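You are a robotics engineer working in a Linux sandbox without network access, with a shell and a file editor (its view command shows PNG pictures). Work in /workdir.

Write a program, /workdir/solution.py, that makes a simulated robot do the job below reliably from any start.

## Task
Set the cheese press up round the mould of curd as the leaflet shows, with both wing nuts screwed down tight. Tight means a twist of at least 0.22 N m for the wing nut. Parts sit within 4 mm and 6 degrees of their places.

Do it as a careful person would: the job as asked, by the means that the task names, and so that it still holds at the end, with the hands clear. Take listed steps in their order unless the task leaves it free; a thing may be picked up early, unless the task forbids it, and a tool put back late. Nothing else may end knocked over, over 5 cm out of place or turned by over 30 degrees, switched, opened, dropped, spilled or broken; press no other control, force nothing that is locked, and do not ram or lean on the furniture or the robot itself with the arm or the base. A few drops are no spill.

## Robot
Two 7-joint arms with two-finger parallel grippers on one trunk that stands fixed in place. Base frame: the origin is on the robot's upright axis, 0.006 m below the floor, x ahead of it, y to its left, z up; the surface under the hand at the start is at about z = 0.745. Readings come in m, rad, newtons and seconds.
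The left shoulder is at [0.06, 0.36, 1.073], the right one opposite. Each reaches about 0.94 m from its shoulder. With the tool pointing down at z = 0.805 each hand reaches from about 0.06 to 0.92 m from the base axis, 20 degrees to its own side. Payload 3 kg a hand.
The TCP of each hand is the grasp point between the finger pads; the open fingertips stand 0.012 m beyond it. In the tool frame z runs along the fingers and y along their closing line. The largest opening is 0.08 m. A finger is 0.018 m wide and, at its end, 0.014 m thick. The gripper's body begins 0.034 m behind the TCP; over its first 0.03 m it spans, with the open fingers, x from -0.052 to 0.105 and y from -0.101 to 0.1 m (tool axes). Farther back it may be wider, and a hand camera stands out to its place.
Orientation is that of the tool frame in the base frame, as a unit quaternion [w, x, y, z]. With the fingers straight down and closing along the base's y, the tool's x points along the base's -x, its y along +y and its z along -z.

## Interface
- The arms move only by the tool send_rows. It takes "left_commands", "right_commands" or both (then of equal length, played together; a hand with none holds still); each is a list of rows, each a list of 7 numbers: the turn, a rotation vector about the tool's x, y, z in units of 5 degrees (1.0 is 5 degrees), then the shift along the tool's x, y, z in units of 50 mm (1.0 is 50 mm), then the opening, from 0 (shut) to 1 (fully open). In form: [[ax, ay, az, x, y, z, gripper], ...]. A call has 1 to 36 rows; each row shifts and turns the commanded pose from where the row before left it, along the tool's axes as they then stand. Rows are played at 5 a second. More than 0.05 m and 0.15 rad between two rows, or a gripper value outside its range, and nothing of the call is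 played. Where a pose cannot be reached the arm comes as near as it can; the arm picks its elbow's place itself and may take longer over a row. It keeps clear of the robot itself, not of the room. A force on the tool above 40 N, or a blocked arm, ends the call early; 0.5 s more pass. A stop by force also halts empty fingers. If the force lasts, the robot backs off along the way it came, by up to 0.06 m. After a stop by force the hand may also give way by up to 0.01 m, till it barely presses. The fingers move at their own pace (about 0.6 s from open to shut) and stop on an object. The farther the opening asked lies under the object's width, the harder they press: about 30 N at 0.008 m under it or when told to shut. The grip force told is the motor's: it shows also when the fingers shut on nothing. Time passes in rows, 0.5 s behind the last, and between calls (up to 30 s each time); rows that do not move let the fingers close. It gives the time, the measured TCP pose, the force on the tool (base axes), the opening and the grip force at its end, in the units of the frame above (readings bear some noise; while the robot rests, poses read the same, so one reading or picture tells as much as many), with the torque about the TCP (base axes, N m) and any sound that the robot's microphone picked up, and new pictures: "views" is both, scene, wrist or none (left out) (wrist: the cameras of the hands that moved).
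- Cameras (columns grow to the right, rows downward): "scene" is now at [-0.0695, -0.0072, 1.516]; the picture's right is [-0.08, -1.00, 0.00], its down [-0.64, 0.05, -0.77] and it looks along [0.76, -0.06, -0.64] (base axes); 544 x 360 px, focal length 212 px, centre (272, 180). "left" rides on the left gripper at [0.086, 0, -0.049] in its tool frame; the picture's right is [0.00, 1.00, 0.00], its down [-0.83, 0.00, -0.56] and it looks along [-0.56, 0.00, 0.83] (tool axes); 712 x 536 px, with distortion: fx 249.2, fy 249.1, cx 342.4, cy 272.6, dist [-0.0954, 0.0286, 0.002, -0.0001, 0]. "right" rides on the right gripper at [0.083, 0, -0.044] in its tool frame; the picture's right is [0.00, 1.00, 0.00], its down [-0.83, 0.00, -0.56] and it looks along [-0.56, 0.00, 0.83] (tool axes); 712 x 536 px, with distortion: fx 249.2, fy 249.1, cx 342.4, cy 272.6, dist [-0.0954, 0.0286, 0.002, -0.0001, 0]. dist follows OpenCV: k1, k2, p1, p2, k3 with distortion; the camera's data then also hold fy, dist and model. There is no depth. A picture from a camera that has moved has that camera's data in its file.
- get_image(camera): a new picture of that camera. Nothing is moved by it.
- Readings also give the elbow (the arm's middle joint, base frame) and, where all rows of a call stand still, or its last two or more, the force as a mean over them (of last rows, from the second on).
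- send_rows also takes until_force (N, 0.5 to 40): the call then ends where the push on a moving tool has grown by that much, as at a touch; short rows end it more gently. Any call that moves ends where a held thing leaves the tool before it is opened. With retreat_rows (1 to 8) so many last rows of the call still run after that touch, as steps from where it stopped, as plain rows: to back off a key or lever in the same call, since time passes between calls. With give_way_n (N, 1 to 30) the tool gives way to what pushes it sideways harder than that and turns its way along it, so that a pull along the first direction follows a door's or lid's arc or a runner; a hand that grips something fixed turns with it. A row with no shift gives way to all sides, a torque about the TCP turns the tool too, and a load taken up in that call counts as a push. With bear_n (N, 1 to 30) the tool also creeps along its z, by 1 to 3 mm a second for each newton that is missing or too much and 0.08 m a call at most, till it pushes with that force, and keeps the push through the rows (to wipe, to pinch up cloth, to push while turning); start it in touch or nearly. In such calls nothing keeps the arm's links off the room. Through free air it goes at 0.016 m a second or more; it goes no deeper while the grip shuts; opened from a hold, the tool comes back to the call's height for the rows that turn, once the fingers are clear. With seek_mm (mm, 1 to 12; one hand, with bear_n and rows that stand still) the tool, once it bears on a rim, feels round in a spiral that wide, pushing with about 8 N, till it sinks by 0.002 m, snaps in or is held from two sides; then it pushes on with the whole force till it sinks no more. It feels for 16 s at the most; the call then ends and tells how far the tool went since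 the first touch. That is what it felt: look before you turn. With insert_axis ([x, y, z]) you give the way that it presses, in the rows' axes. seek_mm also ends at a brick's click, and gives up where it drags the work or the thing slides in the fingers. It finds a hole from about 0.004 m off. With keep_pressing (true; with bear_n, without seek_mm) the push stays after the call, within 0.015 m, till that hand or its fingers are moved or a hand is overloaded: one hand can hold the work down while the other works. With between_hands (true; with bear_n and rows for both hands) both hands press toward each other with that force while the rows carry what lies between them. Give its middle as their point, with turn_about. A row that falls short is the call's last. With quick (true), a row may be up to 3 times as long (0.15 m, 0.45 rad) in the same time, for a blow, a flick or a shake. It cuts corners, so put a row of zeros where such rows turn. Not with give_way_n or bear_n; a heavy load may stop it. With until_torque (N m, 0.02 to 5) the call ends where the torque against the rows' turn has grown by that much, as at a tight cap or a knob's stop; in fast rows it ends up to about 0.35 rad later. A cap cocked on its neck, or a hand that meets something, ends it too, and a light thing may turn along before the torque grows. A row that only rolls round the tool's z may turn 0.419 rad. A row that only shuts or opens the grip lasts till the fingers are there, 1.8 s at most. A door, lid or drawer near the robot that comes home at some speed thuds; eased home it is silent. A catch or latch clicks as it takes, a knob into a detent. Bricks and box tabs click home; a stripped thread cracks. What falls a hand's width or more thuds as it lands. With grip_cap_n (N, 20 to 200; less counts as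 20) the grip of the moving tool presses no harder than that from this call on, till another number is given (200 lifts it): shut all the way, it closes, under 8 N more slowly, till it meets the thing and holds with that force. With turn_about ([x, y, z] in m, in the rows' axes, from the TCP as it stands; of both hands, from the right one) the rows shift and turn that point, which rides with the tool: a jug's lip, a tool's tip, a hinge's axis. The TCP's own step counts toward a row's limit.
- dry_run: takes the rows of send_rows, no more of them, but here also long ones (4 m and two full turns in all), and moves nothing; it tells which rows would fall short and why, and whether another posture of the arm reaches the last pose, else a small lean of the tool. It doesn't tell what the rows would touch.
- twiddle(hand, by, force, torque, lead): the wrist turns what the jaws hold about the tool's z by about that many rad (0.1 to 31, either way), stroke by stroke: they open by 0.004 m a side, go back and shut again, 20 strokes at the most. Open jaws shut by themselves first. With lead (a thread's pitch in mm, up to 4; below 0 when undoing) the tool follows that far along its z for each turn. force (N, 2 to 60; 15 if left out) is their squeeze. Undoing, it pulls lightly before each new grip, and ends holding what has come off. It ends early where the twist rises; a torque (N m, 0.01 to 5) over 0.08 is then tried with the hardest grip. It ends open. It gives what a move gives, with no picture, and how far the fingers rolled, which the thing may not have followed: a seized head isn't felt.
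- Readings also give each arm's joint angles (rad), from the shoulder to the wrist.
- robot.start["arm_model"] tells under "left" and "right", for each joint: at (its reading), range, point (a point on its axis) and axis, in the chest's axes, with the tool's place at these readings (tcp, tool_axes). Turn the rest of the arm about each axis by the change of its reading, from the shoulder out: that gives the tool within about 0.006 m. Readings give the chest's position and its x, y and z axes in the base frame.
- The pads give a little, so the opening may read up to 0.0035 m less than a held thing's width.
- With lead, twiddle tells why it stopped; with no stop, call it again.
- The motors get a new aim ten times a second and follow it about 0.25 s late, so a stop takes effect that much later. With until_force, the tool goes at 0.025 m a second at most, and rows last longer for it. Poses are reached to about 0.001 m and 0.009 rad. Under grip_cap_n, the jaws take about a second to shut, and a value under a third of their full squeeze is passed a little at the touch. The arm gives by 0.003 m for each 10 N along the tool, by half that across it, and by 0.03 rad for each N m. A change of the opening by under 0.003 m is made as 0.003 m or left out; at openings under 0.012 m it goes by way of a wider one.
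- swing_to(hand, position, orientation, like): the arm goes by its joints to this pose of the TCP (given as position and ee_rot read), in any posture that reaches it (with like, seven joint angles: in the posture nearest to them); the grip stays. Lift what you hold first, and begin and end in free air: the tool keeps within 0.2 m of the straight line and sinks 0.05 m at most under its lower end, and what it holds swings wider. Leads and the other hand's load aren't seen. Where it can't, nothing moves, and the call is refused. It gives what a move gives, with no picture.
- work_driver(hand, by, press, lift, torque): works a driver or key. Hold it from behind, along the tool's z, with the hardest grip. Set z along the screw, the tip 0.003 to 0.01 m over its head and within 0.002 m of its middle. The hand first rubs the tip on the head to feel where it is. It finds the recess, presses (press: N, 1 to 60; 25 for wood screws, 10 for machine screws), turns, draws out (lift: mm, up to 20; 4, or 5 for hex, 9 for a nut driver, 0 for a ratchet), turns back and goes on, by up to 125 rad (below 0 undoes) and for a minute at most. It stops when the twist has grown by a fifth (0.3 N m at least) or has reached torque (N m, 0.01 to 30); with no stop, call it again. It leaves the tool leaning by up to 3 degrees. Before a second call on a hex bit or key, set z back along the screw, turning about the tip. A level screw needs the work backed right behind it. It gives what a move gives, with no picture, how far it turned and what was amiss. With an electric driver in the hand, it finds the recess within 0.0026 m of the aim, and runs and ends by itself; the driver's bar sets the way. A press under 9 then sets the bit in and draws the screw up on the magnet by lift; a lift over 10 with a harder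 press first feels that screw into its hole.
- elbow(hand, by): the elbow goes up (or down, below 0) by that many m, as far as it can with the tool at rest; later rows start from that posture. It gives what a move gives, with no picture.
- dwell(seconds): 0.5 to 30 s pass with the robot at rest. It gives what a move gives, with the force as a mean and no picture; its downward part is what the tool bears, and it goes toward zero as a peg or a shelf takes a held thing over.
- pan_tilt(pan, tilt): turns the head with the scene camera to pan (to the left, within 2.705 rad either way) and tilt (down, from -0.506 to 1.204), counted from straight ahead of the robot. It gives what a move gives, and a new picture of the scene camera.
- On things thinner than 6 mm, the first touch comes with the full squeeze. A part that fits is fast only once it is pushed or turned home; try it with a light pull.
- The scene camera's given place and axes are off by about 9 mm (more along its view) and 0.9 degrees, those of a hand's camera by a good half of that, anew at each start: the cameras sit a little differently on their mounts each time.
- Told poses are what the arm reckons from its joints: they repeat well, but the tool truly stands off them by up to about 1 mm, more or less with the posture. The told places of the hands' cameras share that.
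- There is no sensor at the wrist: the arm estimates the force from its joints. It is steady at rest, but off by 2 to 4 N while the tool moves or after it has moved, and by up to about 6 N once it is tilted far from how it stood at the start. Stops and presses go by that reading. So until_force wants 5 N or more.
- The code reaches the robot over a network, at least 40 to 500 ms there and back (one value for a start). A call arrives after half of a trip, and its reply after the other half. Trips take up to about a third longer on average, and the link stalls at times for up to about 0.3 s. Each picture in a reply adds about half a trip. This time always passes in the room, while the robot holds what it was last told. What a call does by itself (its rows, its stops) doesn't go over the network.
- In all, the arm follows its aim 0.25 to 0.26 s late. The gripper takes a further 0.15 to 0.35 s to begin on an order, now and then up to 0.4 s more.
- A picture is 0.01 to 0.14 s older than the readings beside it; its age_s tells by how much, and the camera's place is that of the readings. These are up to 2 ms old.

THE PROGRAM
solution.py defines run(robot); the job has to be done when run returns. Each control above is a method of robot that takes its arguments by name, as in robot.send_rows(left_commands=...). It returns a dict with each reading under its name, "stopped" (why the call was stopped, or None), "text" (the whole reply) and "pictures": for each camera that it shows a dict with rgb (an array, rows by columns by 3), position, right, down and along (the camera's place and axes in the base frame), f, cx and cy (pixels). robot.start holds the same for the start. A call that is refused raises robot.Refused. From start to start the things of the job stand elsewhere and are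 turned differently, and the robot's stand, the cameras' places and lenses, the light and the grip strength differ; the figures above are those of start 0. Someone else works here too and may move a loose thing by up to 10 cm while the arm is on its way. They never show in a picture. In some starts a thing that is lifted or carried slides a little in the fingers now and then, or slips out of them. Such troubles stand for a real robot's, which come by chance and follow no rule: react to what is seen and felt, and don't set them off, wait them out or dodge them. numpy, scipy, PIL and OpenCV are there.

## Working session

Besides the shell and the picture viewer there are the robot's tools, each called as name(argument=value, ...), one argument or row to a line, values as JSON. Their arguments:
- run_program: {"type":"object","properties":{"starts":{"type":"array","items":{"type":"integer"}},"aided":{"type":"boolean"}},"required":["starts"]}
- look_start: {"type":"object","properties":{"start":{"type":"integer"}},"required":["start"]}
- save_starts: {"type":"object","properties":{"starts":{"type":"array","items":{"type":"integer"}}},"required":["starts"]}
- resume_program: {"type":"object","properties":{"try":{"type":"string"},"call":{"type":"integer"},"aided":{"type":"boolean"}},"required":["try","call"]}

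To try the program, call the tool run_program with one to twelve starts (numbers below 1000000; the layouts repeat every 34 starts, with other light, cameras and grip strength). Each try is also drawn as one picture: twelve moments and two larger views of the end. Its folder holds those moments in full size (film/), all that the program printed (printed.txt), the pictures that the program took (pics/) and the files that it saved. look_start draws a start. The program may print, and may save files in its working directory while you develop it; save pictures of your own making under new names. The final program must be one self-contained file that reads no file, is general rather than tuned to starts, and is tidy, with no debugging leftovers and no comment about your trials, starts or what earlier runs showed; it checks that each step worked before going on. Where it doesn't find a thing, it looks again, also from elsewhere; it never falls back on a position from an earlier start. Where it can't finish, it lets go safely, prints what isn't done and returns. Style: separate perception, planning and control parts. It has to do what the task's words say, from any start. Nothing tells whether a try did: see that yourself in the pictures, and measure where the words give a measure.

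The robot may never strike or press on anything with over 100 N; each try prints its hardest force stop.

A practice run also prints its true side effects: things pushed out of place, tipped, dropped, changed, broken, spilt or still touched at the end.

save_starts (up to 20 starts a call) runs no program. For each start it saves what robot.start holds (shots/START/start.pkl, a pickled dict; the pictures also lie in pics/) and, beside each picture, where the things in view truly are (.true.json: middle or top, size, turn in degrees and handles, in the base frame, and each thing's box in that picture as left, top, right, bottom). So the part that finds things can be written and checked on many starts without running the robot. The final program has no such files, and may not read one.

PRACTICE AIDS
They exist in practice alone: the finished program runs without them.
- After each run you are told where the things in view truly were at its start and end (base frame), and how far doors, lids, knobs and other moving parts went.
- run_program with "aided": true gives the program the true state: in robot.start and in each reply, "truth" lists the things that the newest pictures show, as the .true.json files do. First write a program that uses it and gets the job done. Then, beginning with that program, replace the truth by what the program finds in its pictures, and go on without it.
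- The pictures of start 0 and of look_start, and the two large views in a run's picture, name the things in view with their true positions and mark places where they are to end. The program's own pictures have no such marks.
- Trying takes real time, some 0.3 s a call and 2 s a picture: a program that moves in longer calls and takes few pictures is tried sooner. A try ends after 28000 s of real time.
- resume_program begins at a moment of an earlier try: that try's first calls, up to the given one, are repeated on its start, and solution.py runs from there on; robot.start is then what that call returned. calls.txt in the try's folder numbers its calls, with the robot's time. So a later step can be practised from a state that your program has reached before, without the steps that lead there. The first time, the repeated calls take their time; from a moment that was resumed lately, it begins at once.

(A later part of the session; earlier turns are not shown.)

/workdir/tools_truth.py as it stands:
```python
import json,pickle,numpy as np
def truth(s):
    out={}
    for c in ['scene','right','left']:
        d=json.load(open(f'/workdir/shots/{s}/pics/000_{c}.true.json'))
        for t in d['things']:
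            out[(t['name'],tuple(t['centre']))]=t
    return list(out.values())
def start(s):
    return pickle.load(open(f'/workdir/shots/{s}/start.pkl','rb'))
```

```bash
cd /workdir; python3 -c "
from tools_truth import *
import collections
names=['cheese press base','whey tray','cheese mould','follower disc','pusher block','pressure bar','top bar','fittings board','gauge pin']
sizes=collections.defaultdict(set)
for s in range(34):
    T=truth(s)
    line=f'{s:2d} n={len(T)} '
    for n in names:
        for t in T:
            if t['name']==n: line+=f'| {t[\"centre\"][0]:.2f},{t[\"centre\"][1]:5.2f}'+(f',{t[\"yaw\"]:4.0f}' if n in ('cheese press base','pressure bar','top bar','fittings board') else '')
    for t in T: sizes[t['name']].add((tuple(t['size']),t['tilt']))
    print(line, T[0]['foot_top_z'][0])
print(names)
for k,v in sizes.items(): print(k,v)
"
python3 -c "
import cv2,numpy as np
ims=[cv2.imread(f'/workdir/shots/{s}/pics/000_scene.png') for s in range(12)]
cv2.imwrite('/tmp/m.png',np.vstack([np.hstack(ims[i*3:i*3+3]) for i in range(4)]))
"
```

```text
 0 n=15 | 0.72,-0.10,-105| 0.66, 0.15| 0.83, 0.14| 0.78, 0.31| 0.67, 0.29| 0.85,-0.09, -95| 0.85,-0.40, -95| 0.69,-0.37, -95| 0.74,-0.45 0.745
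 1 n=15 | 0.67, 0.02, -76| 0.63, 0.25| 0.81, 0.27| 0.68, 0.44| 0.58, 0.42| 0.83, 0.06, -71| 0.91,-0.23, -97| 0.68,-0.27, -78| 0.76,-0.33 0.748
 2 n=15 | 0.67,-0.01, -88| 0.70, 0.24| 0.86, 0.20| 0.79, 0.40| 0.56, 0.34| 0.83,-0.02, -88| 0.88,-0.27, -79| 0.71,-0.27, -85| 0.78,-0.34 0.741
 3 n=15 | 0.71,-0.03, -94| 0.62, 0.20| 0.80, 0.18| 0.82, 0.30| 0.65, 0.30| 0.84,-0.06,-100| 0.85,-0.34,-100| 0.63,-0.28,-103| 0.68,-0.37 0.741
 4 n=15 | 0.67, 0.03, -87| 0.65, 0.25| 0.80, 0.26| 0.83, 0.38| 0.71, 0.39| 0.83, 0.07, -97| 0.86,-0.19, -72| 0.69,-0.28, -97| 0.74,-0.36 0.743
 5 n=15 | 0.69,-0.02, -85| 0.67, 0.21| 0.88, 0.16| 0.71, 0.38| 0.62, 0.38| 0.86,-0.06, -87| 0.86,-0.32, -94| 0.69,-0.30, -98| 0.74,-0.38 0.734
 6 n=15 | 0.65, 0.01,-106| 0.65, 0.24| 0.86, 0.20| 0.83, 0.32| 0.71, 0.37| 0.80, 0.01, -91| 0.84,-0.27, -90| 0.68,-0.26, -81| 0.76,-0.32 0.744
 7 n=15 | 0.67,-0.06,-107| 0.68, 0.17| 0.86, 0.13| 0.75, 0.33| 0.61, 0.32| 0.88,-0.09, -91| 0.86,-0.34,-112| 0.64,-0.39,-115| 0.67,-0.49 0.739
 8 n=15 | 0.70,-0.07,-102| 0.68, 0.18| 0.82, 0.15| 0.82, 0.36| 0.62, 0.30| 0.84,-0.04, -92| 0.91,-0.33, -83| 0.68,-0.33, -97| 0.73,-0.41 0.733
 9 n=15 | 0.69, 0.01, -82| 0.58, 0.27| 0.75, 0.26| 0.76, 0.44| 0.60, 0.42| 0.83, 0.04, -84| 0.86,-0.23, -80| 0.68,-0.26, -75| 0.76,-0.32 0.73
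10 n=15 | 0.71, 0.07, -79| 0.60, 0.29| 0.75, 0.29| 0.77, 0.42| 0.67, 0.47| 0.88, 0.05, -85| 0.89,-0.23, -92| 0.72,-0.22, -84| 0.80,-0.29 0.749
11 n=15 | 0.67,-0.04, -73| 0.67, 0.22| 0.86, 0.22| 0.77, 0.38| 0.59, 0.36| 0.86, 0.01, -98| 0.91,-0.24, -95| 0.66,-0.32, -99| 0.72,-0.40 0.745
12 n=15 | 0.72, 0.00, -89| 0.62, 0.23| 0.80, 0.23| 0.76, 0.41| 0.58, 0.36| 0.84,-0.01, -92| 0.86,-0.28, -77| 0.68,-0.29, -71| 0.76,-0.34 0.746
13 n=15 | 0.69,-0.01, -73| 0.64, 0.23| 0.80, 0.22| 0.81, 0.37| 0.69, 0.42| 0.86, 0.03,-100| 0.84,-0.25, -85| 0.69,-0.31, -85| 0.76,-0.38 0.744
14 n=15 | 0.66, 0.08,-103| 0.58, 0.29| 0.74, 0.30| 0.78, 0.48| 0.65, 0.43| 0.84, 0.13, -85| 0.86,-0.16, -84| 0.71,-0.23, -75| 0.79,-0.29 0.736
15 n=15 | 0.68, 0.04, -90| 0.59, 0.26| 0.76, 0.29| 0.79, 0.44| 0.57, 0.44| 0.83, 0.05, -76| 0.87,-0.19, -78| 0.71,-0.24, -90| 0.78,-0.32 0.73
16 n=16 | 0.70, 0.08, -65| 0.63, 0.29| 0.80, 0.33| 0.76, 0.47| 0.66, 0.41| 0.85, 0.07, -88| 0.88,-0.17, -84| 0.74,-0.25, -84| 0.82,-0.32 0.747
17 n=15 | 0.67,-0.06,-104| 0.65, 0.16| 0.79, 0.13| 0.81, 0.30| 0.70, 0.27| 0.83,-0.09,-105| 0.81,-0.33, -94| 0.65,-0.37, -91| 0.72,-0.45 0.74
18 n=15 | 0.71,-0.04,-105| 0.67, 0.18| 0.81, 0.18| 0.82, 0.33| 0.71, 0.29| 0.88,-0.08, -97| 0.91,-0.32,-104| 0.72,-0.35, -84| 0.79,-0.42 0.735
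19 n=15 | 0.67, 0.00, -94| 0.64, 0.21| 0.79, 0.20| 0.72, 0.34| 0.58, 0.33| 0.85,-0.03,-122| 0.83,-0.28, -88| 0.64,-0.25, -82| 0.71,-0.32 0.747
20 n=15 | 0.67,-0.07, -92| 0.64, 0.14| 0.82, 0.12| 0.73, 0.27| 0.61, 0.27| 0.83,-0.08, -98| 0.78,-0.42, -85| 0.59,-0.40, -99| 0.64,-0.48 0.746
21 n=15 | 0.66,-0.01, -80| 0.62, 0.23| 0.80, 0.24| 0.71, 0.41| 0.59, 0.39| 0.83,-0.01, -75| 0.84,-0.31, -83| 0.67,-0.31, -91| 0.73,-0.39 0.734
22 n=15 | 0.68,-0.11,-108| 0.66, 0.16| 0.88, 0.13| 0.78, 0.28| 0.67, 0.31| 0.85,-0.09,-109| 0.83,-0.39, -99| 0.66,-0.40, -89| 0.73,-0.47 0.733
23 n=15 | 0.67, 0.00, -86| 0.63, 0.22| 0.84, 0.20| 0.85, 0.33| 0.76, 0.39| 0.86,-0.02, -87| 0.90,-0.28, -78| 0.66,-0.34, -90| 0.73,-0.41 0.741
24 n=15 | 0.68,-0.07, -93| 0.71, 0.19| 0.86, 0.19| 0.83, 0.34| 0.60, 0.20| 0.84,-0.03, -86| 0.82,-0.29, -89| 0.66,-0.36, -78| 0.74,-0.42 0.732
25 n=15 | 0.70,-0.06,-106| 0.73, 0.17| 0.92, 0.14| 0.81, 0.32| 0.70, 0.34| 0.87,-0.04,-110| 0.86,-0.39, -99| 0.70,-0.39, -98| 0.76,-0.47 0.737
26 n=15 | 0.68, 0.04, -73| 0.62, 0.26| 0.79, 0.25| 0.79, 0.37| 0.61, 0.40| 0.87, 0.06, -79| 0.90,-0.28, -84| 0.71,-0.23, -74| 0.80,-0.28 0.745
27 n=15 | 0.69, 0.10, -73| 0.73, 0.32| 0.88, 0.30| 0.81, 0.49| 0.65, 0.50| 0.85, 0.07, -86| 0.88,-0.17, -88| 0.71,-0.21, -91| 0.78,-0.29 0.732
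28 n=15 | 0.70,-0.03, -86| 0.68, 0.19| 0.83, 0.20| 0.89, 0.32| 0.80, 0.29| 0.83,-0.08, -95| 0.85,-0.33, -93| 0.69,-0.33, -75| 0.77,-0.39 0.736
29 n=15 | 0.69, 0.11, -84| 0.62, 0.32| 0.83, 0.33| 0.74, 0.47| 0.60, 0.48| 0.84, 0.10, -73| 0.92,-0.18, -86| 0.74,-0.23,-100| 0.79,-0.32 0.732
30 n=15 | 0.67,-0.04, -99| 0.69, 0.19| 0.87, 0.12| 0.87, 0.28| 0.76, 0.34| 0.83,-0.08,-100| 0.85,-0.34, -82| 0.65,-0.35, -73| 0.73,-0.41 0.73
31 n=15 | 0.72, 0.01, -93| 0.59, 0.24| 0.77, 0.27| 0.79, 0.43| 0.69, 0.38| 0.84, 0.04, -88| 0.83,-0.29, -87| 0.68,-0.27, -72| 0.76,-0.32 0.736
32 n=15 | 0.71, 0.05, -77| 0.64, 0.26| 0.78, 0.31| 0.70, 0.47| 0.54, 0.36| 0.85, 0.11, -88| 0.84,-0.26, -83| 0.68,-0.22, -82| 0.76,-0.28 0.744
33 n=15 | 0.70, 0.05, -92| 0.65, 0.26| 0.84, 0.26| 0.74, 0.42| 0.65, 0.41| 0.83, 0.04, -87| 0.87,-0.25,-100| 0.70,-0.24, -90| 0.77,-0.32 0.736
['cheese press base', 'whey tray', 'cheese mould', 'follower disc', 'pusher block', 'pressure bar', 'top bar', 'fittings board', 'gauge pin']
cheese press base {((0.24, 0.15, 0.246), 0)}
whey tray {((0.124, 0.124, 0.024), 0)}
cheese mould {((0.09, 0.09, 0.08), 0)}
follower disc {((0.081, 0.081, 0.032), 0)}
pusher block {((0.04, 0.04, 0.06), 0)}
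pressure bar {((0.22, 0.036, 0.018), 0)}
gauge pin {((0.016, 0.016, 0.082), 0)}
press spring {((0.019, 0.019, 0.04), 0)}
top bar {((0.22, 0.036, 0.016), 0)}
steel washer {((0.022, 0.022, 0.003), 0)}
wing nut {((0.039, 0.017, 0.022), 0)}
fittings board {((0.2, 0.2, 0.034), 0)}
leaflet {((0.42, 0.193, 0.265), 0)}
```

View /tmp/m.png

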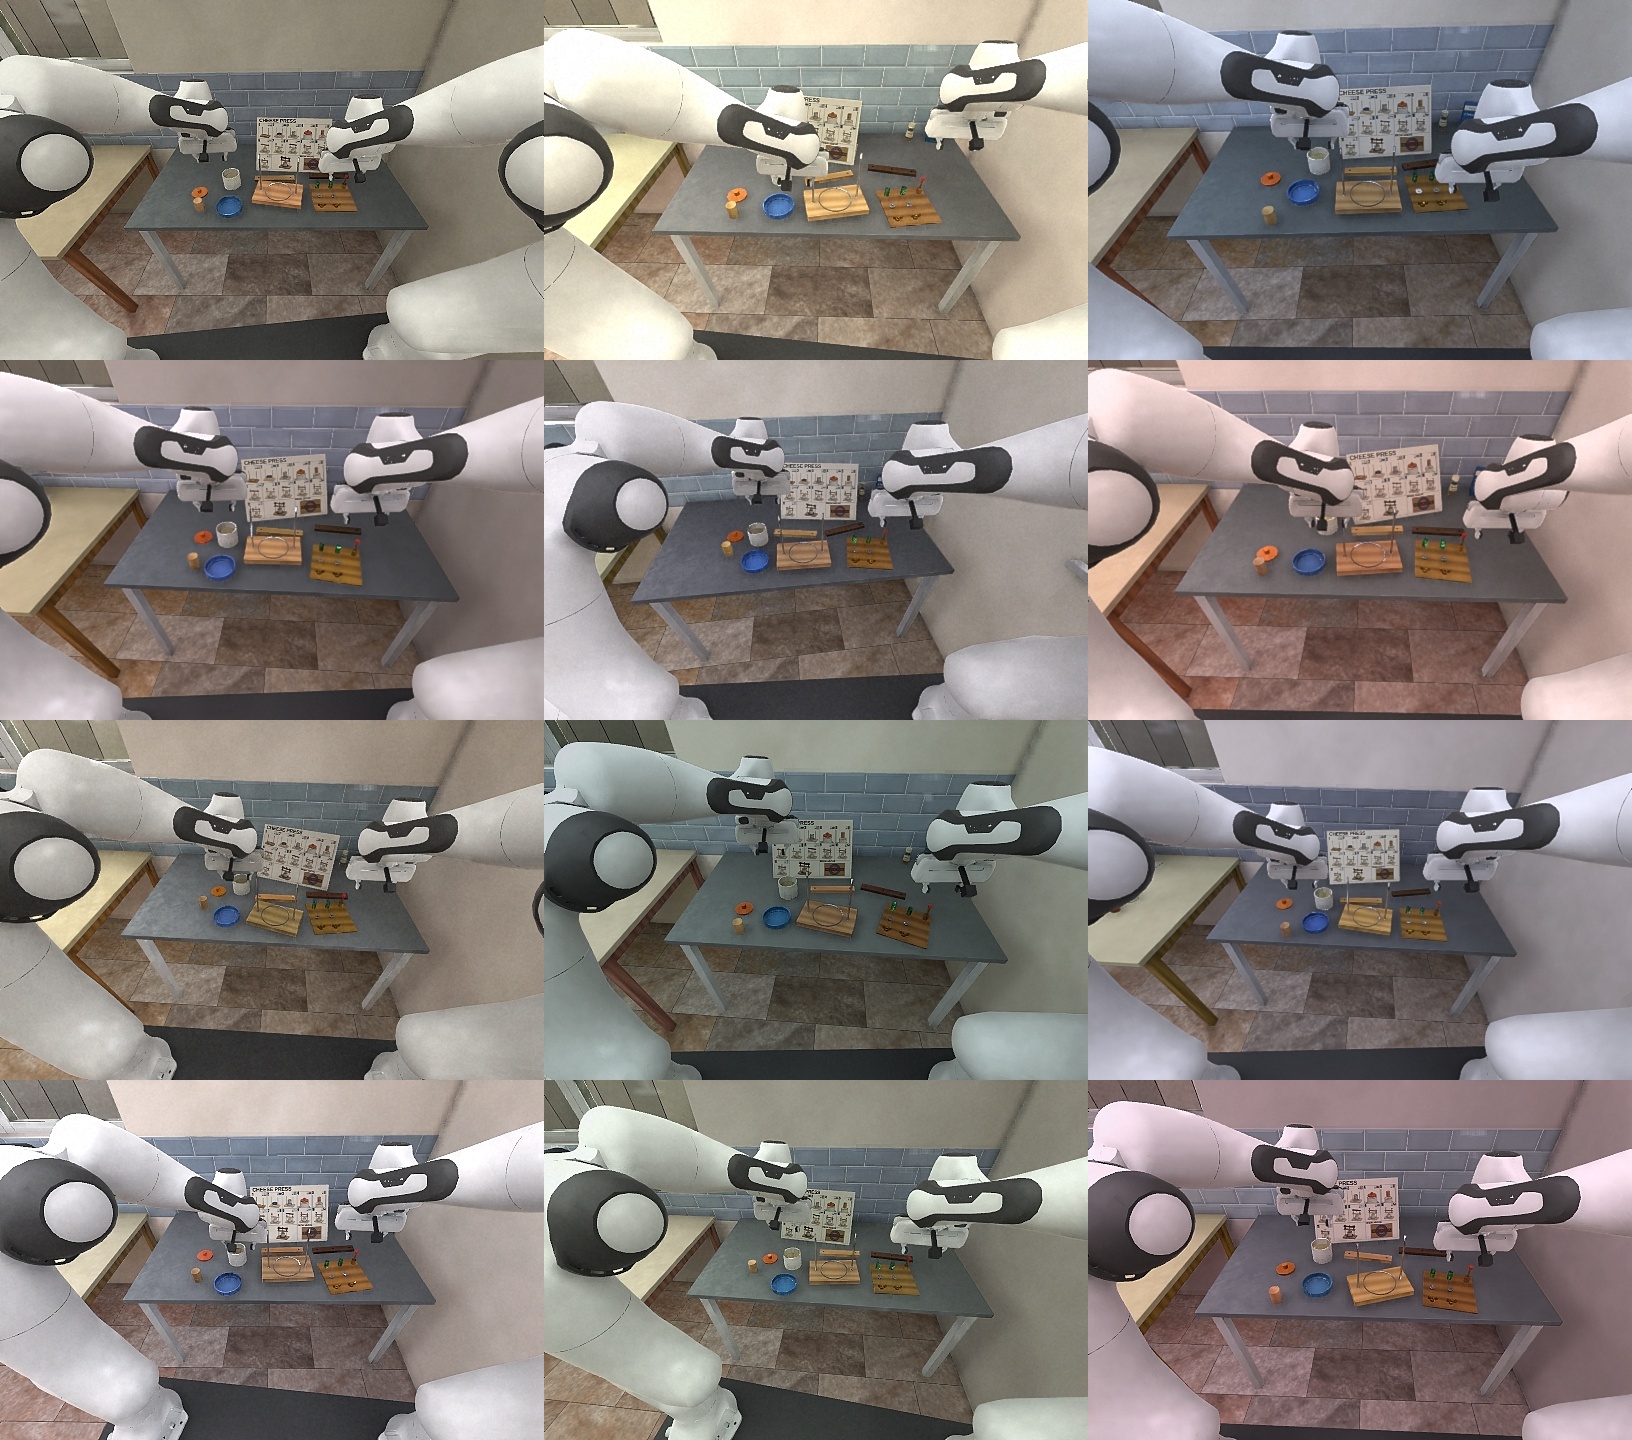

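```bash
cd /workdir; python3 -c "
from tools_truth import *
for t in truth(16):
    if t['name']=='leaflet': print(t)
import numpy as np
from scipy.spatial.transform import Rotation as R
for s in range(34):
    st=start(s)
    o=[]
    for h in ('left','right'):
        p=st['pictures'][h]; q=st[h+'_ee_rot']; Rm=R.from_quat([q[1],q[2],q[3],q[0]]).as_matrix()
        o.append((np.round(Rm.T@(p['position']-st[h+'_position']),4),np.round(Rm.T@p['along'],3),np.round(Rm.T@p['right'],3),p['f'],p['cx'],p['cy'],p['rgb'].shape[:2],p['dist'][:2]))
    print(s,*o[0]); print('  ',*o[1], st['pictures']['scene']['f'],st['pictures']['scene']['position'])
"
mkdir -p dev
cat > dev/lib0.py <<'E'
import numpy as np, cv2, pickle
from scipy.spatial.transform import Rotation as Rot
def qmat(q): return Rot.from_quat([q[1],q[2],q[3],q[0]]).as_matrix()
DOWN=np.array([[-1.,0,0],[0,1,0],[0,0,-1]])
def Rz(a): return Rot.from_rotvec([0,0,a]).as_matrix()
def Ry(a): return Rot.from_rotvec([0,a,0]).as_matrix()
def Rx(a): return Rot.from_rotvec([a,0,0]).as_matrix()
def tool(yaw=0,pitch=0):
    "pitch>0: fingers point forward"
    return Rz(np.radians(yaw))@Ry(-np.radians(pitch))@DOWN
class Bot:
    def __init__(s,robot):
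        s.r=robot; s.last=robot.start; s.grip={'left':1.0,'right':1.0}; s.n=0
    def pose(s,h): return np.array(s.last[h+'_position']),qmat(s.last[h+'_ee_rot'])
    def rows(s,h,p,R,g,step=0.04,rs=0.13):
        p0,R0=s.pose(h); p=np.array(p,float)
        rv=Rot.from_matrix(R0.T@R).as_rotvec()
        n=max(1,int(np.ceil(np.linalg.norm(p-p0)/step)),int(np.ceil(np.linalg.norm(rv)/rs)))
        rows=[];Rc=R0
        for i in range(n):
            d=Rc.T@(p-p0)/n
            rows.append([*(rv/n/np.radians(5)),*(d/0.05),g])
            Rc=Rc@Rot.from_rotvec(rv/n).as_matrix()
        return [[float(x) for x in r] for r in rows]
    def move(s,h,p,R=None,g=None,step=0.04,**kw):
        if R is None: R=s.pose(h)[1]
        if g is not None: s.grip[h]=g
        rows=s.rows(h,p,R,s.grip[h],step)
        for i in range(0,len(rows),36):
            s.last=s.r.send_rows(**{h+'_commands':rows[i:i+36]},**kw)
            if s.last['stopped']: print('STOP',s.last['stopped']); break
        pp,RR=s.pose(h)
        print(h,'to',np.round(p,4),'err mm',np.round((pp-p)*1000,1),'deg',np.round(np.degrees(Rot.from_matrix(R.T@RR).as_rotvec()),2),'F',s.last[h+'_wrist_force'],'w',s.last[h+'_gripper_width'],'t',s.last['time_s'])
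        return s.last
    def snap(s,cam,name):
        r=s.r.get_image(camera=cam)
        pickle.dump(r,open(f'{name}.pkl','wb'))
        cv2.imwrite(f'{name}.png',r['pictures'][cam]['rgb'][:,:,::-1])
        return r
E
cat dev/lib0.py > solution.py; cat >> solution.py <<'E'
def run(robot):
    b=Bot(robot)
    print(robot.start.get('truth'))
    b.move('left',[0.55,0.35,1.1],tool(0,0))
    b.move('right',[0.7,-0.2,1.15],tool(0,20))
    print(b.last['text'])
    r=b.snap('right','a0')
    print(r['text']); print(r.get('truth'))
    b.move('right',[0.85,-0.22,1.12],tool(0,0))
    b.snap('right','a1')
    b.move('right',[0.88,-0.22,1.12],tool(0,20))
    r=b.snap('right','a2')
    print(r.get('truth'))
E
```

```text
{'name': 'leaflet', 'centre': [1.002, 0.202, 0.88], 'size': [0.42, 0.193, 0.265], 'yaw': -86.0, 'tilt': 0, 'foot_top_z': [0.747, 1.012], 'box': [170, 323, 471, 510]}
0 [ 0.0855 -0.0002 -0.0495] [-0.562  0.     0.827] [0.001 1.    0.   ] 249.2 342.4 272.6 (536, 712) [-0.0954  0.0286]
   [ 0.0829  0.0002 -0.0452] [-0.562  0.001  0.828] [ 0.001  1.    -0.   ] 249.2 342.4 272.6 (536, 712) [-0.0954  0.0286] 211.6 [-0.0695 -0.0072  1.516 ]
1 [ 0.0858 -0.0007 -0.0497] [-0.563  0.002  0.826] [ 0.002  1.    -0.   ] 249.2 342.4 272.6 (536, 712) [-0.0954  0.0286]
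   [ 0.0863 -0.0003 -0.0498] [-0.564  0.001  0.826] [0.002 1.    0.001] 249.2 342.4 272.6 (536, 712) [-0.0954  0.0286] 262.7 [-0.0708  0.0097  1.5139]
2 [ 0.0855 -0.0001 -0.0497] [-0.563 -0.001  0.826] [-0.     1.     0.001] 249.2 342.4 272.6 (536, 712) [-0.0954  0.0286]
   [ 0.0865 -0.0001 -0.0497] [-0.562 -0.001  0.827] [-0.001  1.     0.   ] 249.2 342.4 272.6 (536, 712) [-0.0954  0.0286] 274.5 [-0.0709  0.0017  1.5129]
3 [ 0.0858 -0.0004 -0.0498] [-0.561 -0.002  0.828] [-0.002  1.     0.001] 249.2 342.4 272.6 (536, 712) [-0.0954  0.0286]
   [ 0.0865 -0.0001 -0.0498] [-0.561 -0.002  0.828] [-0.002  1.     0.001] 249.2 342.4 272.6 (536, 712) [-0.0954  0.0286] 248.3 [-0.0704 -0.0022  1.5138]
4 [ 0.0856 -0.0002 -0.0497] [-0.564  0.     0.826] [ 0.  1. -0.] 249.2 342.4 272.6 (536, 712) [-0.0954  0.0286]
   [ 0.0862 -0.0001 -0.0496] [-0.563  0.001  0.827] [-0.002  1.    -0.002] 249.2 342.4 272.6 (536, 712) [-0.0954  0.0286] 225.1 [-0.0705 -0.0031  1.5136]
5 [ 0.0855 -0.0001 -0.0495] [-0.561 -0.     0.828] [-0.002  1.    -0.001] 249.2 342.4 272.6 (536, 712) [-0.0954  0.0286]
   [ 0.0866 -0.0001 -0.0496] [-0.561  0.     0.828] [-0.001  1.    -0.001] 249.2 342.4 272.6 (536, 712) [-0.0954  0.0286] 278.8 [-7.0300e-02  1.0000e-03  1.5139e+00]
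6 [ 0.0856 -0.0003 -0.0497] [-0.564 -0.002  0.826] [-0.001  1.     0.002] 249.2 342.4 272.6 (536, 712) [-0.0954  0.0286]
   [ 0.0866 -0.0002 -0.0495] [-0.563 -0.002  0.827] [-0.001  1.     0.001] 249.2 342.4 272.6 (536, 712) [-0.0954  0.0286] 216.8 [-0.0712  0.0054  1.5123]
7 [ 0.0854 -0.0003 -0.0498] [-0.561 -0.     0.828] [0. 1. 0.] 249.2 342.4 272.6 (536, 712) [-0.0954  0.0286]
   [ 0.0865 -0.     -0.05  ] [-0.561 -0.     0.828] [-0.  1.  0.] 249.2 342.4 272.6 (536, 712) [-0.0954  0.0286] 239.6 [-0.0706 -0.0017  1.5133]
8 [ 0.0856 -0.0003 -0.0498] [-0.563  0.     0.826] [-0.     1.    -0.001] 249.2 342.4 272.6 (536, 712) [-0.0954  0.0286]
   [ 0.0865  0.0001 -0.0496] [-0.564 -0.001  0.826] [-0.002  1.    -0.   ] 249.2 342.4 272.6 (536, 712) [-0.0954  0.0286] 217.6 [-0.0694 -0.0035  1.5158]
9 [ 0.0859 -0.0002 -0.0497] [-0.562 -0.     0.827] [-0.  1.  0.] 249.2 342.4 272.6 (536, 712) [-0.0954  0.0286]
   [ 0.0863  0.0001 -0.0496] [-0.562  0.     0.827] [0. 1. 0.] 249.2 342.4 272.6 (536, 712) [-0.0954  0.0286] 222.8 [-0.0714  0.0102  1.5128]
10 [ 0.0857 -0.0006 -0.05  ] [-0.563 -0.     0.826] [0.001 1.    0.001] 249.2 342.4 272.6 (536, 712) [-0.0954  0.0286]
   [ 0.0866 -0.0002 -0.0498] [-0.563 -0.     0.826] [0.001 1.    0.001] 249.2 342.4 272.6 (536, 712) [-0.0954  0.0286] 217.7 [-0.071   0.0157  1.5151]
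11 [ 0.0858  0.0001 -0.0495] [-0.562  0.     0.827] [-0.001  1.    -0.001] 249.2 342.4 272.6 (536, 712) [-0.0954  0.0286]
   [ 0.0867 -0.0001 -0.0496] [-0.563  0.     0.827] [-0.002  1.    -0.001] 249.2 342.4 272.6 (536, 712) [-0.0954  0.0286] 259.8 [-0.0701  0.0033  1.5144]
12 [ 0.0856 -0.0005 -0.0499] [-0.562  0.002  0.827] [ 0.     1.    -0.002] 249.2 342.4 272.6 (536, 712) [-0.0954  0.0286]
   [ 0.0866 -0.0001 -0.05  ] [-0.563  0.001  0.826] [-0.001  1.    -0.002] 249.2 342.4 272.6 (536, 712) [-0.0954  0.0286] 224.8 [-7.0100e-02  4.0000e-04  1.5144e+00]
13 [ 0.0857 -0.0004 -0.0495] [-0.564  0.001  0.826] [-0.001  1.    -0.001] 249.2 342.4 272.6 (536, 712) [-0.0954  0.0286]
   [ 0.0867  0.     -0.0498] [-0.564 -0.     0.826] [-0.  1.  0.] 249.2 342.4 272.6 (536, 712) [-0.0954  0.0286] 265.7 [-0.0699  0.0036  1.5147]
14 [ 0.0856 -0.0004 -0.0498] [-0.563  0.001  0.827] [ 0.001  1.    -0.   ] 249.2 342.4 272.6 (536, 712) [-0.0954  0.0286]
   [ 0.0862 -0.0001 -0.0496] [-0.562  0.     0.827] [0. 1. 0.] 249.2 342.4 272.6 (536, 712) [-0.0954  0.0286] 204.6 [-0.0726  0.002   1.5098]
15 [ 0.0856 -0.0002 -0.0498] [-0.563  0.     0.827] [-0.  1. -0.] 249.2 342.4 272.6 (536, 712) [-0.0954  0.0286]
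   [ 0.0864  0.     -0.0496] [-0.564 -0.     0.826] [-0.001  1.    -0.   ] 249.2 342.4 272.6 (536, 712) [-0.0954  0.0286] 246.3 [-0.0716  0.005   1.5117]
16 [ 0.0858 -0.0004 -0.0495] [-0.562 -0.     0.827] [-0.  1.  0.] 249.2 342.4 272.6 (536, 712) [-0.0954  0.0286]
   [ 0.0864  0.     -0.0499] [-0.562 -0.001  0.827] [-0.001  1.     0.   ] 249.2 342.4 272.6 (536, 712) [-0.0954  0.0286] 254.9 [-0.07    0.0117  1.5157]
17 [ 0.0856 -0.0004 -0.0496] [-0.564  0.     0.826] [0.001 1.    0.   ] 249.2 342.4 272.6 (536, 712) [-0.0954  0.0286]
   [ 0.0864 -0.0001 -0.0499] [-0.564 -0.001  0.826] [-0.001  1.     0.   ] 249.2 342.4 272.6 (536, 712) [-0.0954  0.0286] 223.6 [-0.0706 -0.0105  1.5144]
18 [ 0.0856 -0.0001 -0.0499] [-0.563 -0.002  0.827] [-0.002  1.     0.001] 249.2 342.4 272.6 (536, 712) [-0.0954  0.0286]
   [ 0.0865  0.0002 -0.0496] [-0.562 -0.     0.827] [-0.001  1.     0.   ] 249.2 342.4 272.6 (536, 712) [-0.0954  0.0286] 214.9 [-0.0698 -0.0096  1.5157]
19 [ 0.0854 -0.0004 -0.0499] [-0.562  0.001  0.827] [0.002 1.    0.001] 249.2 342.4 272.6 (536, 712) [-0.0954  0.0286]
   [ 0.0866 -0.0002 -0.05  ] [-0.561  0.001  0.828] [0.002 1.    0.   ] 249.2 342.4 272.6 (536, 712) [-0.0954  0.0286] 202.6 [-7.1600e-02 -7.0000e-04  1.5116e+00]
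20 [ 0.0857  0.     -0.0498] [-0.563  0.     0.827] [0.001 1.    0.   ] 249.2 342.4 272.6 (536, 712) [-0.0954  0.0286]
   [ 0.0887 -0.     -0.0484] [-0.564 -0.     0.826] [0. 1. 0.] 249.2 342.4 272.6 (536, 712) [-0.0954  0.0286] 234.7 [-0.0704 -0.0054  1.514 ]
21 [ 0.0857 -0.0005 -0.0498] [-0.561  0.001  0.827] [ 0.001  1.    -0.001] 249.2 342.4 272.6 (536, 712) [-0.0954  0.0286]
   [ 0.0865 -0.0003 -0.0498] [-0.562  0.001  0.827] [ 0.001  1.    -0.   ] 249.2 342.4 272.6 (536, 712) [-0.0954  0.0286] 275.4 [-0.0716  0.0067  1.5121]
22 [ 0.0857 -0.0001 -0.0496] [-0.562 -0.     0.827] [0.002 1.    0.001] 249.2 342.4 272.6 (536, 712) [-0.0954  0.0286]
   [ 0.0866 -0.0002 -0.0499] [-0.562  0.001  0.827] [0.002 1.    0.001] 249.2 342.4 272.6 (536, 712) [-0.0954  0.0286] 243.6 [-0.07   -0.0046  1.5148]
23 [ 0.0863 -0.0004 -0.0492] [-0.562 -0.002  0.827] [-0.001  1.     0.001] 249.2 342.4 272.6 (536, 712) [-0.0954  0.0286]
   [ 0.0865 -0.     -0.0496] [-0.562 -0.003  0.827] [-0.001  1.     0.002] 249.2 342.4 272.6 (536, 712) [-0.0954  0.0286] 245.7 [-7.0300e-02 -7.0000e-04  1.5139e+00]
24 [ 0.0858 -0.0006 -0.0497] [-0.562  0.001  0.828] [ 0.     1.    -0.001] 249.2 342.4 272.6 (536, 712) [-0.0954  0.0286]
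   [ 0.0865 -0.0001 -0.0496] [-0.561  0.     0.828] [-0.002  1.    -0.001] 249.2 342.4 272.6 (536, 712) [-0.0954  0.0286] 254.4 [-0.0726 -0.0111  1.5108]
25 [ 0.0857 -0.0006 -0.0501] [-0.562  0.001  0.827] [0.001 1.    0.   ] 249.2 342.4 272.6 (536, 712) [-0.0954  0.0286]
   [ 0.0864 -0.0002 -0.0498] [-0.562  0.     0.828] [0.001 1.    0.   ] 249.2 342.4 272.6 (536, 712) [-0.0954  0.0286] 203.8 [-0.0693 -0.0016  1.5158]
26 [ 0.0858 -0.0003 -0.0497] [-0.563  0.002  0.827] [ 0.001  1.    -0.002] 249.2 342.4 272.6 (536, 712) [-0.0954  0.0286]
   [ 0.0865  0.0002 -0.0496] [-0.563  0.001  0.827] [ 0.     1.    -0.001] 249.2 342.4 272.6 (536, 712) [-0.0954  0.0286] 215.3 [-0.0709  0.0055  1.5131]
27 [ 0.0859 -0.0003 -0.0495] [-0.562  0.001  0.827] [ 0.001  1.    -0.001] 249.2 342.4 272.6 (536, 712) [-0.0954  0.0286]
   [ 0.0863 -0.0001 -0.0499] [-0.562  0.001  0.827] [ 0.001  1.    -0.   ] 249.2 342.4 272.6 (536, 712) [-0.0954  0.0286] 221.8 [-0.0708  0.0129  1.5145]
28 [ 0.0856 -0.0004 -0.0499] [-0.562  0.003  0.827] [ 0.002  1.    -0.003] 249.2 342.4 272.6 (536, 712) [-0.0954  0.0286]
   [ 0.0866 -0.0001 -0.0496] [-0.562  0.003  0.827] [ 0.001  1.    -0.004] 249.2 342.4 272.6 (536, 712) [-0.0954  0.0286] 280.2 [-0.0711 -0.0099  1.5133]
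29 [ 0.0857 -0.0002 -0.0499] [-0.562 -0.     0.827] [0. 1. 0.] 249.2 342.4 272.6 (536, 712) [-0.0954  0.0286]
   [ 0.0864 -0.0001 -0.0497] [-0.562 -0.     0.827] [0.    1.    0.001] 249.2 342.4 272.6 (536, 712) [-0.0954  0.0286] 238.4 [-0.0706  0.0152  1.5157]
30 [ 0.0853 -0.0001 -0.0499] [-0.561  0.     0.828] [-0.001  1.    -0.001] 249.2 342.4 272.6 (536, 712) [-0.0954  0.0286]
   [ 0.0864 -0.0003 -0.0494] [-0.562  0.002  0.827] [-0.     1.    -0.002] 249.2 342.4 272.6 (536, 712) [-0.0954  0.0286] 266.6 [-7.1400e-02  1.0000e-03  1.5118e+00]
31 [ 0.0822 -0.0002 -0.0449] [-0.562 -0.001  0.827] [-0.002  1.     0.   ] 249.2 342.4 272.6 (536, 712) [-0.0954  0.0286]
   [ 0.0867 -0.0004 -0.0495] [-0.563 -0.001  0.827] [-0.002  1.     0.   ] 249.2 342.4 272.6 (536, 712) [-0.0954  0.0286] 239.8 [-0.0707  0.0063  1.5136]
32 [ 0.0854 -0.0003 -0.0496] [-0.561 -0.     0.828] [0. 1. 0.] 249.2 342.4 272.6 (536, 712) [-0.0954  0.0286]
   [ 0.0865 -0.0001 -0.0496] [-0.561 -0.001  0.828] [-0.001  1.    -0.   ] 249.2 342.4 272.6 (536, 712) [-0.0954  0.0286] 229.8 [-0.0704  0.0108  1.5148]
33 [ 0.0856 -0.     -0.0498] [-0.565 -0.001  0.825] [0.001 1.    0.002] 249.2 342.4 272.6 (536, 712) [-0.0954  0.0286]
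   [ 0.0865 -0.0002 -0.0499] [-0.564  0.     0.826] [0.001 1.    0.   ] 249.2 342.4 272.6 (536, 712) [-0.0954  0.0286] 262.4 [-0.07    0.0092  1.5153]
```

run_program(
  starts=[0],
  aided=true,
)

```text
start 0: the program ran to its end; ended at 11 s after 7 calls; force stops 0; side effects: none; picture: runs/003_start0/film.png
truly, at the start (base frame, m): cheese press base middle [0.721, -0.097, 0.868], turned -105.0 degrees; whey tray middle [0.658, 0.146, 0.758], turned -108.0 degrees; cheese mould middle [0.833, 0.143, 0.786], turned -64.0 degrees; follower disc middle [0.778, 0.309, 0.761], turned -109.0 degrees; pusher block middle [0.666, 0.287, 0.775], turned -117.0 degrees; pressure bar middle [0.851, -0.09, 0.754], turned -95.0 degrees; gauge pin middle [0.745, -0.446, 0.794], turned -95.0 degrees; press spring middle [0.756, -0.306, 0.773], turned -95.0 degrees; press spring middle [0.751, -0.376, 0.773], turned -95.0 degrees; top bar middle [0.848, -0.396, 0.753], turned -95.0 degrees; steel washer middle [0.687, -0.3, 0.765], turned -95.0 degrees; steel washer middle [0.681, -0.37, 0.765], turned -95.0 degrees; wing nut middle [0.622, -0.295, 0.764], turned -95.0 degrees; wing nut middle [0.616, -0.365, 0.764], turned -95.0 degrees; fittings board middle [0.686, -0.366, 0.762], turned -95.0 degrees
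truly, at the end (base frame, m): cheese press base middle [0.721, -0.097, 0.868], turned -105.0 degrees; whey tray middle [0.658, 0.146, 0.758], turned -108.0 degrees; cheese mould middle [0.833, 0.143, 0.786], turned -64.0 degrees; follower disc middle [0.778, 0.309, 0.761], turned -109.0 degrees; pusher block middle [0.666, 0.287, 0.775], turned -117.0 degrees; pressure bar middle [0.851, -0.09, 0.754], turned -95.0 degrees; press spring middle [0.756, -0.306, 0.773], turned -95.0 degrees; press spring middle [0.751, -0.376, 0.773], turned -95.0 degrees; top bar middle [0.848, -0.396, 0.753], turned -95.0 degrees; steel washer middle [0.687, -0.3, 0.765], turned -95.0 degrees; steel washer middle [0.681, -0.37, 0.765], turned -95.0 degrees; wing nut middle [0.622, -0.295, 0.764], turned -95.0 degrees; leaflet middle [1.009, -0.212, 0.878], turned -99.0 degrees; fittings board middle [0.686, -0.366, 0.762], turned -95.0 degrees
', 'centre': [0.686, -0.366, 0.762], 'size': [0.2, 0.2, 0.034], 'yaw': -95.0, 'tilt': 0, 'foot_top_z': [0.745, 0.779]}, {'name': 'leaflet', 'centre': [1.009, -0.212, 0.878], 'size': [0.42, 0.193, 0.265], 'yaw': -99.0, 'tilt': 0, 'foot_top_z': [0.745, 1.011]}]
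right to [ 0.85 -0.22  1.12] err mm [-29.    4.6   5.3] deg [-0.23 -3.78 -0.11] F [-0.7, -1.5, -0.3] w 0.0801 t 8.4
right to [ 0.88 -0.22  1.12] err mm [-0.3 -0.6 -0.8] deg [0.04 0.3  0.23] F [-1.6, 0.8, -0.3] w 0.0801 t 10.4
[{'name': 'cheese press base', 'centre': [0.721, -0.097, 0.868], 'size': [0.24, 0.15, 0.246], 'yaw': -105.0, 'tilt': 0, 'foot_top_z': [0.745, 0.991]}, {'name': 'whey tray', 'centre': [0.658, 0.146, 0.758], 'size': [0.124, 0.124, 0.024], 'yaw': -108.0, 'tilt': 0, 'foot_top_z': [0.746, 0.77]}, {'name': 'cheese mould', 'centre': [0.833, 0.143, 0.786], 'size': [0.09, 0.09, 0.08], 'yaw': -64.0, 'tilt': 0, 'foot_top_z': [0.745, 0.826]}, {'name': 'follower disc', 'centre': [0.778, 0.309, 0.761], 'size': [0.081, 0.081, 0.032], 'yaw': -109.0, 'tilt': 0, 'foot_top_z': [0.745, 0.777]}, {'name': 'pusher block', 'centre': [0.666, 0.287, 0.775], 'size': [0.04, 0.04, 0.06], 'yaw': -117.0, 'tilt': 0, 'foot_top_z': [0.745, 0.805]}, {'name': 'pressure bar', 'centre': [0.851, -0.09, 0.754], 'size': [0.22, 0.036, 0.018], 'yaw': -95.0, 'tilt': 0, 'foot_top_z': [0.745, 0.763]}, {'name': 'press spring', 'centre': [0.756, -0.306, 0.773], 'size': [0.019, 0.019, 0.04], 'yaw': -95.0, 'tilt': 0, 'foot_top_z': [0.753, 0.793]}, {'name': 'press spring', 'centre': [0.751, -0.376, 0.773], 'size': [0.019, 0.019, 0.04], 'yaw': -95.0, 'tilt': 0, 'foot_top_z': [0.753, 0.793]}, {'name': 'top bar', 'centre': [0.848, -0.396, 0.753], 'size': [0.22, 0.036, 0.016], 'yaw': -95.0, 'tilt': 0, 'foot_top_z': [0.745, 0.761]}, {'name': 'steel washer', 'centre': [0.687, -0.3, 0.765], 'size': [0.022, 0.022, 0.003], 'yaw': -95.0, 'tilt': 0, 'foot_top_z': [0.763, 0.766]}, {'name': 'steel washer', 'centre': [0.681, -0.37, 0.765], 'size': [0.022, 0.022, 0.003], 'yaw': -95.0, 'tilt': 0, 'foot_top_z': [0.763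, 0.766]}, {'name': 'wing nut', 'centre': [0.622, -0.295, 0.764], 'size': [0.039, 0.017, 0.022], 'yaw': -95.0, 'tilt': 0, 'foot_top_z': [0.753, 0.775]}, {'name': 'leaflet', 'centre': [1.009, -0.212, 0.878], 'size': [0.42, 0.193, 0.265], 'yaw': -99.0, 'tilt': 0, 'foot_top_z': [0.745, 1.011]}, {'name': 'fittings board', 'centre': [0.686, -0.366, 0.762], 'size': [0.2, 0.2, 0.034], 'yaw': -95.0, 'tilt': 0, 'foot_top_z': [0.745, 0.779]}]
```

```bash
cd /workdir; ls -R runs; cut -c1-400 runs/003_start0/printed.txt; cat runs/003_start0/calls.txt | cut -c1-300; python3 -c "
import cv2
im=cv2.imread('runs/003_start0/a2.png')
cv2.imwrite('/tmp/m.png',cv2.resize(im[::-1,::-1],None,fx=2,fy=2,interpolation=cv2.INTER_CUBIC))"
```

```text
runs:
003_start0

runs/003_start0:
a0.pkl
a0.png
a1.pkl
a1.png
a2.pkl
a2.png
calls.txt
film
film.png
pics
printed.txt
solution.py

runs/003_start0/film:
00_0s.png
01_0s.png
02_5s.png
03_5s.png
04_5s.png
05_5s.png
06_10s.png
07_10s.png
08_10s.png
09_10s.png
10_11s.png
11_11s.png

runs/003_start0/pics:
000_left.json
000_left.png
000_right.json
000_right.png
000_scene.json
000_scene.png
003_right.json
003_right.png
006_right.json
006_right.png
009_right.json
009_right.png
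[{'name': 'cheese press base', 'centre': [0.721, -0.097, 0.868], 'size': [0.24, 0.15, 0.246], 'yaw': -105.0, 'tilt': 0, 'foot_top_z': [0.745, 0.991]}, {'name': 'whey tray', 'centre': [0.658, 0.146, 0.758], 'size': [0.124, 0.124, 0.024], 'yaw': -108.0, 'tilt': 0, 'foot_top_z': [0.746, 0.77]}, {'name': 'cheese mould', 'centre': [0.833, 0.143, 0.786], 'size': [0.09, 0.09, 0.08], 'yaw': -64.0, 'tilt':
left to [0.55 0.35 1.1 ] err mm [0.2 0.  0. ] deg [ 0.23 -0.11 -0.11] F [1.4, -1.2, -0.2] w 0.0801 t 1.9
right to [ 0.7  -0.2   1.15] err mm [-0.3 -0.5  0.9] deg [ 0.09 -0.15 -0.13] F [0.4, -0.6, 1.7] w 0.0801 t 4.8
time_s: 4.8
left_position: [0.5505, 0.3495, 1.0999]
left_ee_rot: [0.0, -0.001, 1.0, -0.001]
left_wrist_force: [1.3, -0.7, -0.3]
left_ft_torque: [0.15, 0.1, 0.02]
left_gripper_width: 0.0801
left_gripper_force: 0.0
left_joint angles: [0.079, -0.192, -0.054, 2.21, -0.01, 1.124, 0.031]
left_elbow: [0.0811, 0.3629, 1.399]
right_position: [0.6997, -0.2005, 1.1509]
right_ee_rot: [0.175, -0.001, 0.985, -0.001]
right_wrist_force: [0.4, -0.6, 1.7]
right_ft_torque: [0.3, 0.03, 0.02]
right_gripper_width: 0.0801
right_gripper_force: 0.1
right_joint angles: [0.089, 0.12, 0.182, 1.817, -0.148, 0.871, 0.34]
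right_elbow: [0.177, -0.335, 1.3772]
right joints allow a turn about the tool's z of: [1.745, -4.014]
chest position: [0.0, 0.0, 1.0731]
chest axes: [[1.0, 0.0, 0.0], [0.0, 1.0, 0.0], [0.0, 0.0, 1.0]]
head pan, tilt: [-0.077, 0.698]
taken
[{'name': 'cheese press base', 'centre': [0.721, -0.097, 0.868], 'size': [0.24, 0.15, 0.246], 'yaw': -105.0, 'tilt': 0, 'foot_top_z': [0.745, 0.991]}, {'name': 'whey tray', 'centre': [0.658, 0.146, 0.758], 'size': [0.124, 0.124, 0.024], 'yaw': -108.0, 'tilt': 0, 'foot_top_z': [0.746, 0.77]}, {'name': 'cheese mould', 'centre': [0.833, 0.143, 0.786], 'size': [0.09, 0.09, 0.08], 'yaw': -64.0, 'tilt':
right to [ 0.85 -0.22  1.12] err mm [-29.    4.6   5.3] deg [-0.23 -3.78 -0.11] F [-0.7, -1.5, -0.3] w 0.0801 t 8.4
right to [ 0.88 -0.22  1.12] err mm [-0.3 -0.6 -0.8] deg [0.04 0.3  0.23] F [-1.6, 0.8, -0.3] w 0.0801 t 10.4
[{'name': 'cheese press base', 'centre': [0.721, -0.097, 0.868], 'size': [0.24, 0.15, 0.246], 'yaw': -105.0, 'tilt': 0, 'foot_top_z': [0.745, 0.991]}, {'name': 'whey tray', 'centre': [0.658, 0.146, 0.758], 'size': [0.124, 0.124, 0.024], 'yaw': -108.0, 'tilt': 0, 'foot_top_z': [0.746, 0.77]}, {'name': 'cheese mould', 'centre': [0.833, 0.143, 0.786], 'size': [0.09, 0.09, 0.08], 'yaw': -64.0, 'tilt':
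1 1.9 s send_rows
2 4.8 s send_rows
3 5.1 s get_image
4 8.4 s send_rows
5 8.7 s get_image
6 10.4 s send_rows
7 10.7 s get_image
```

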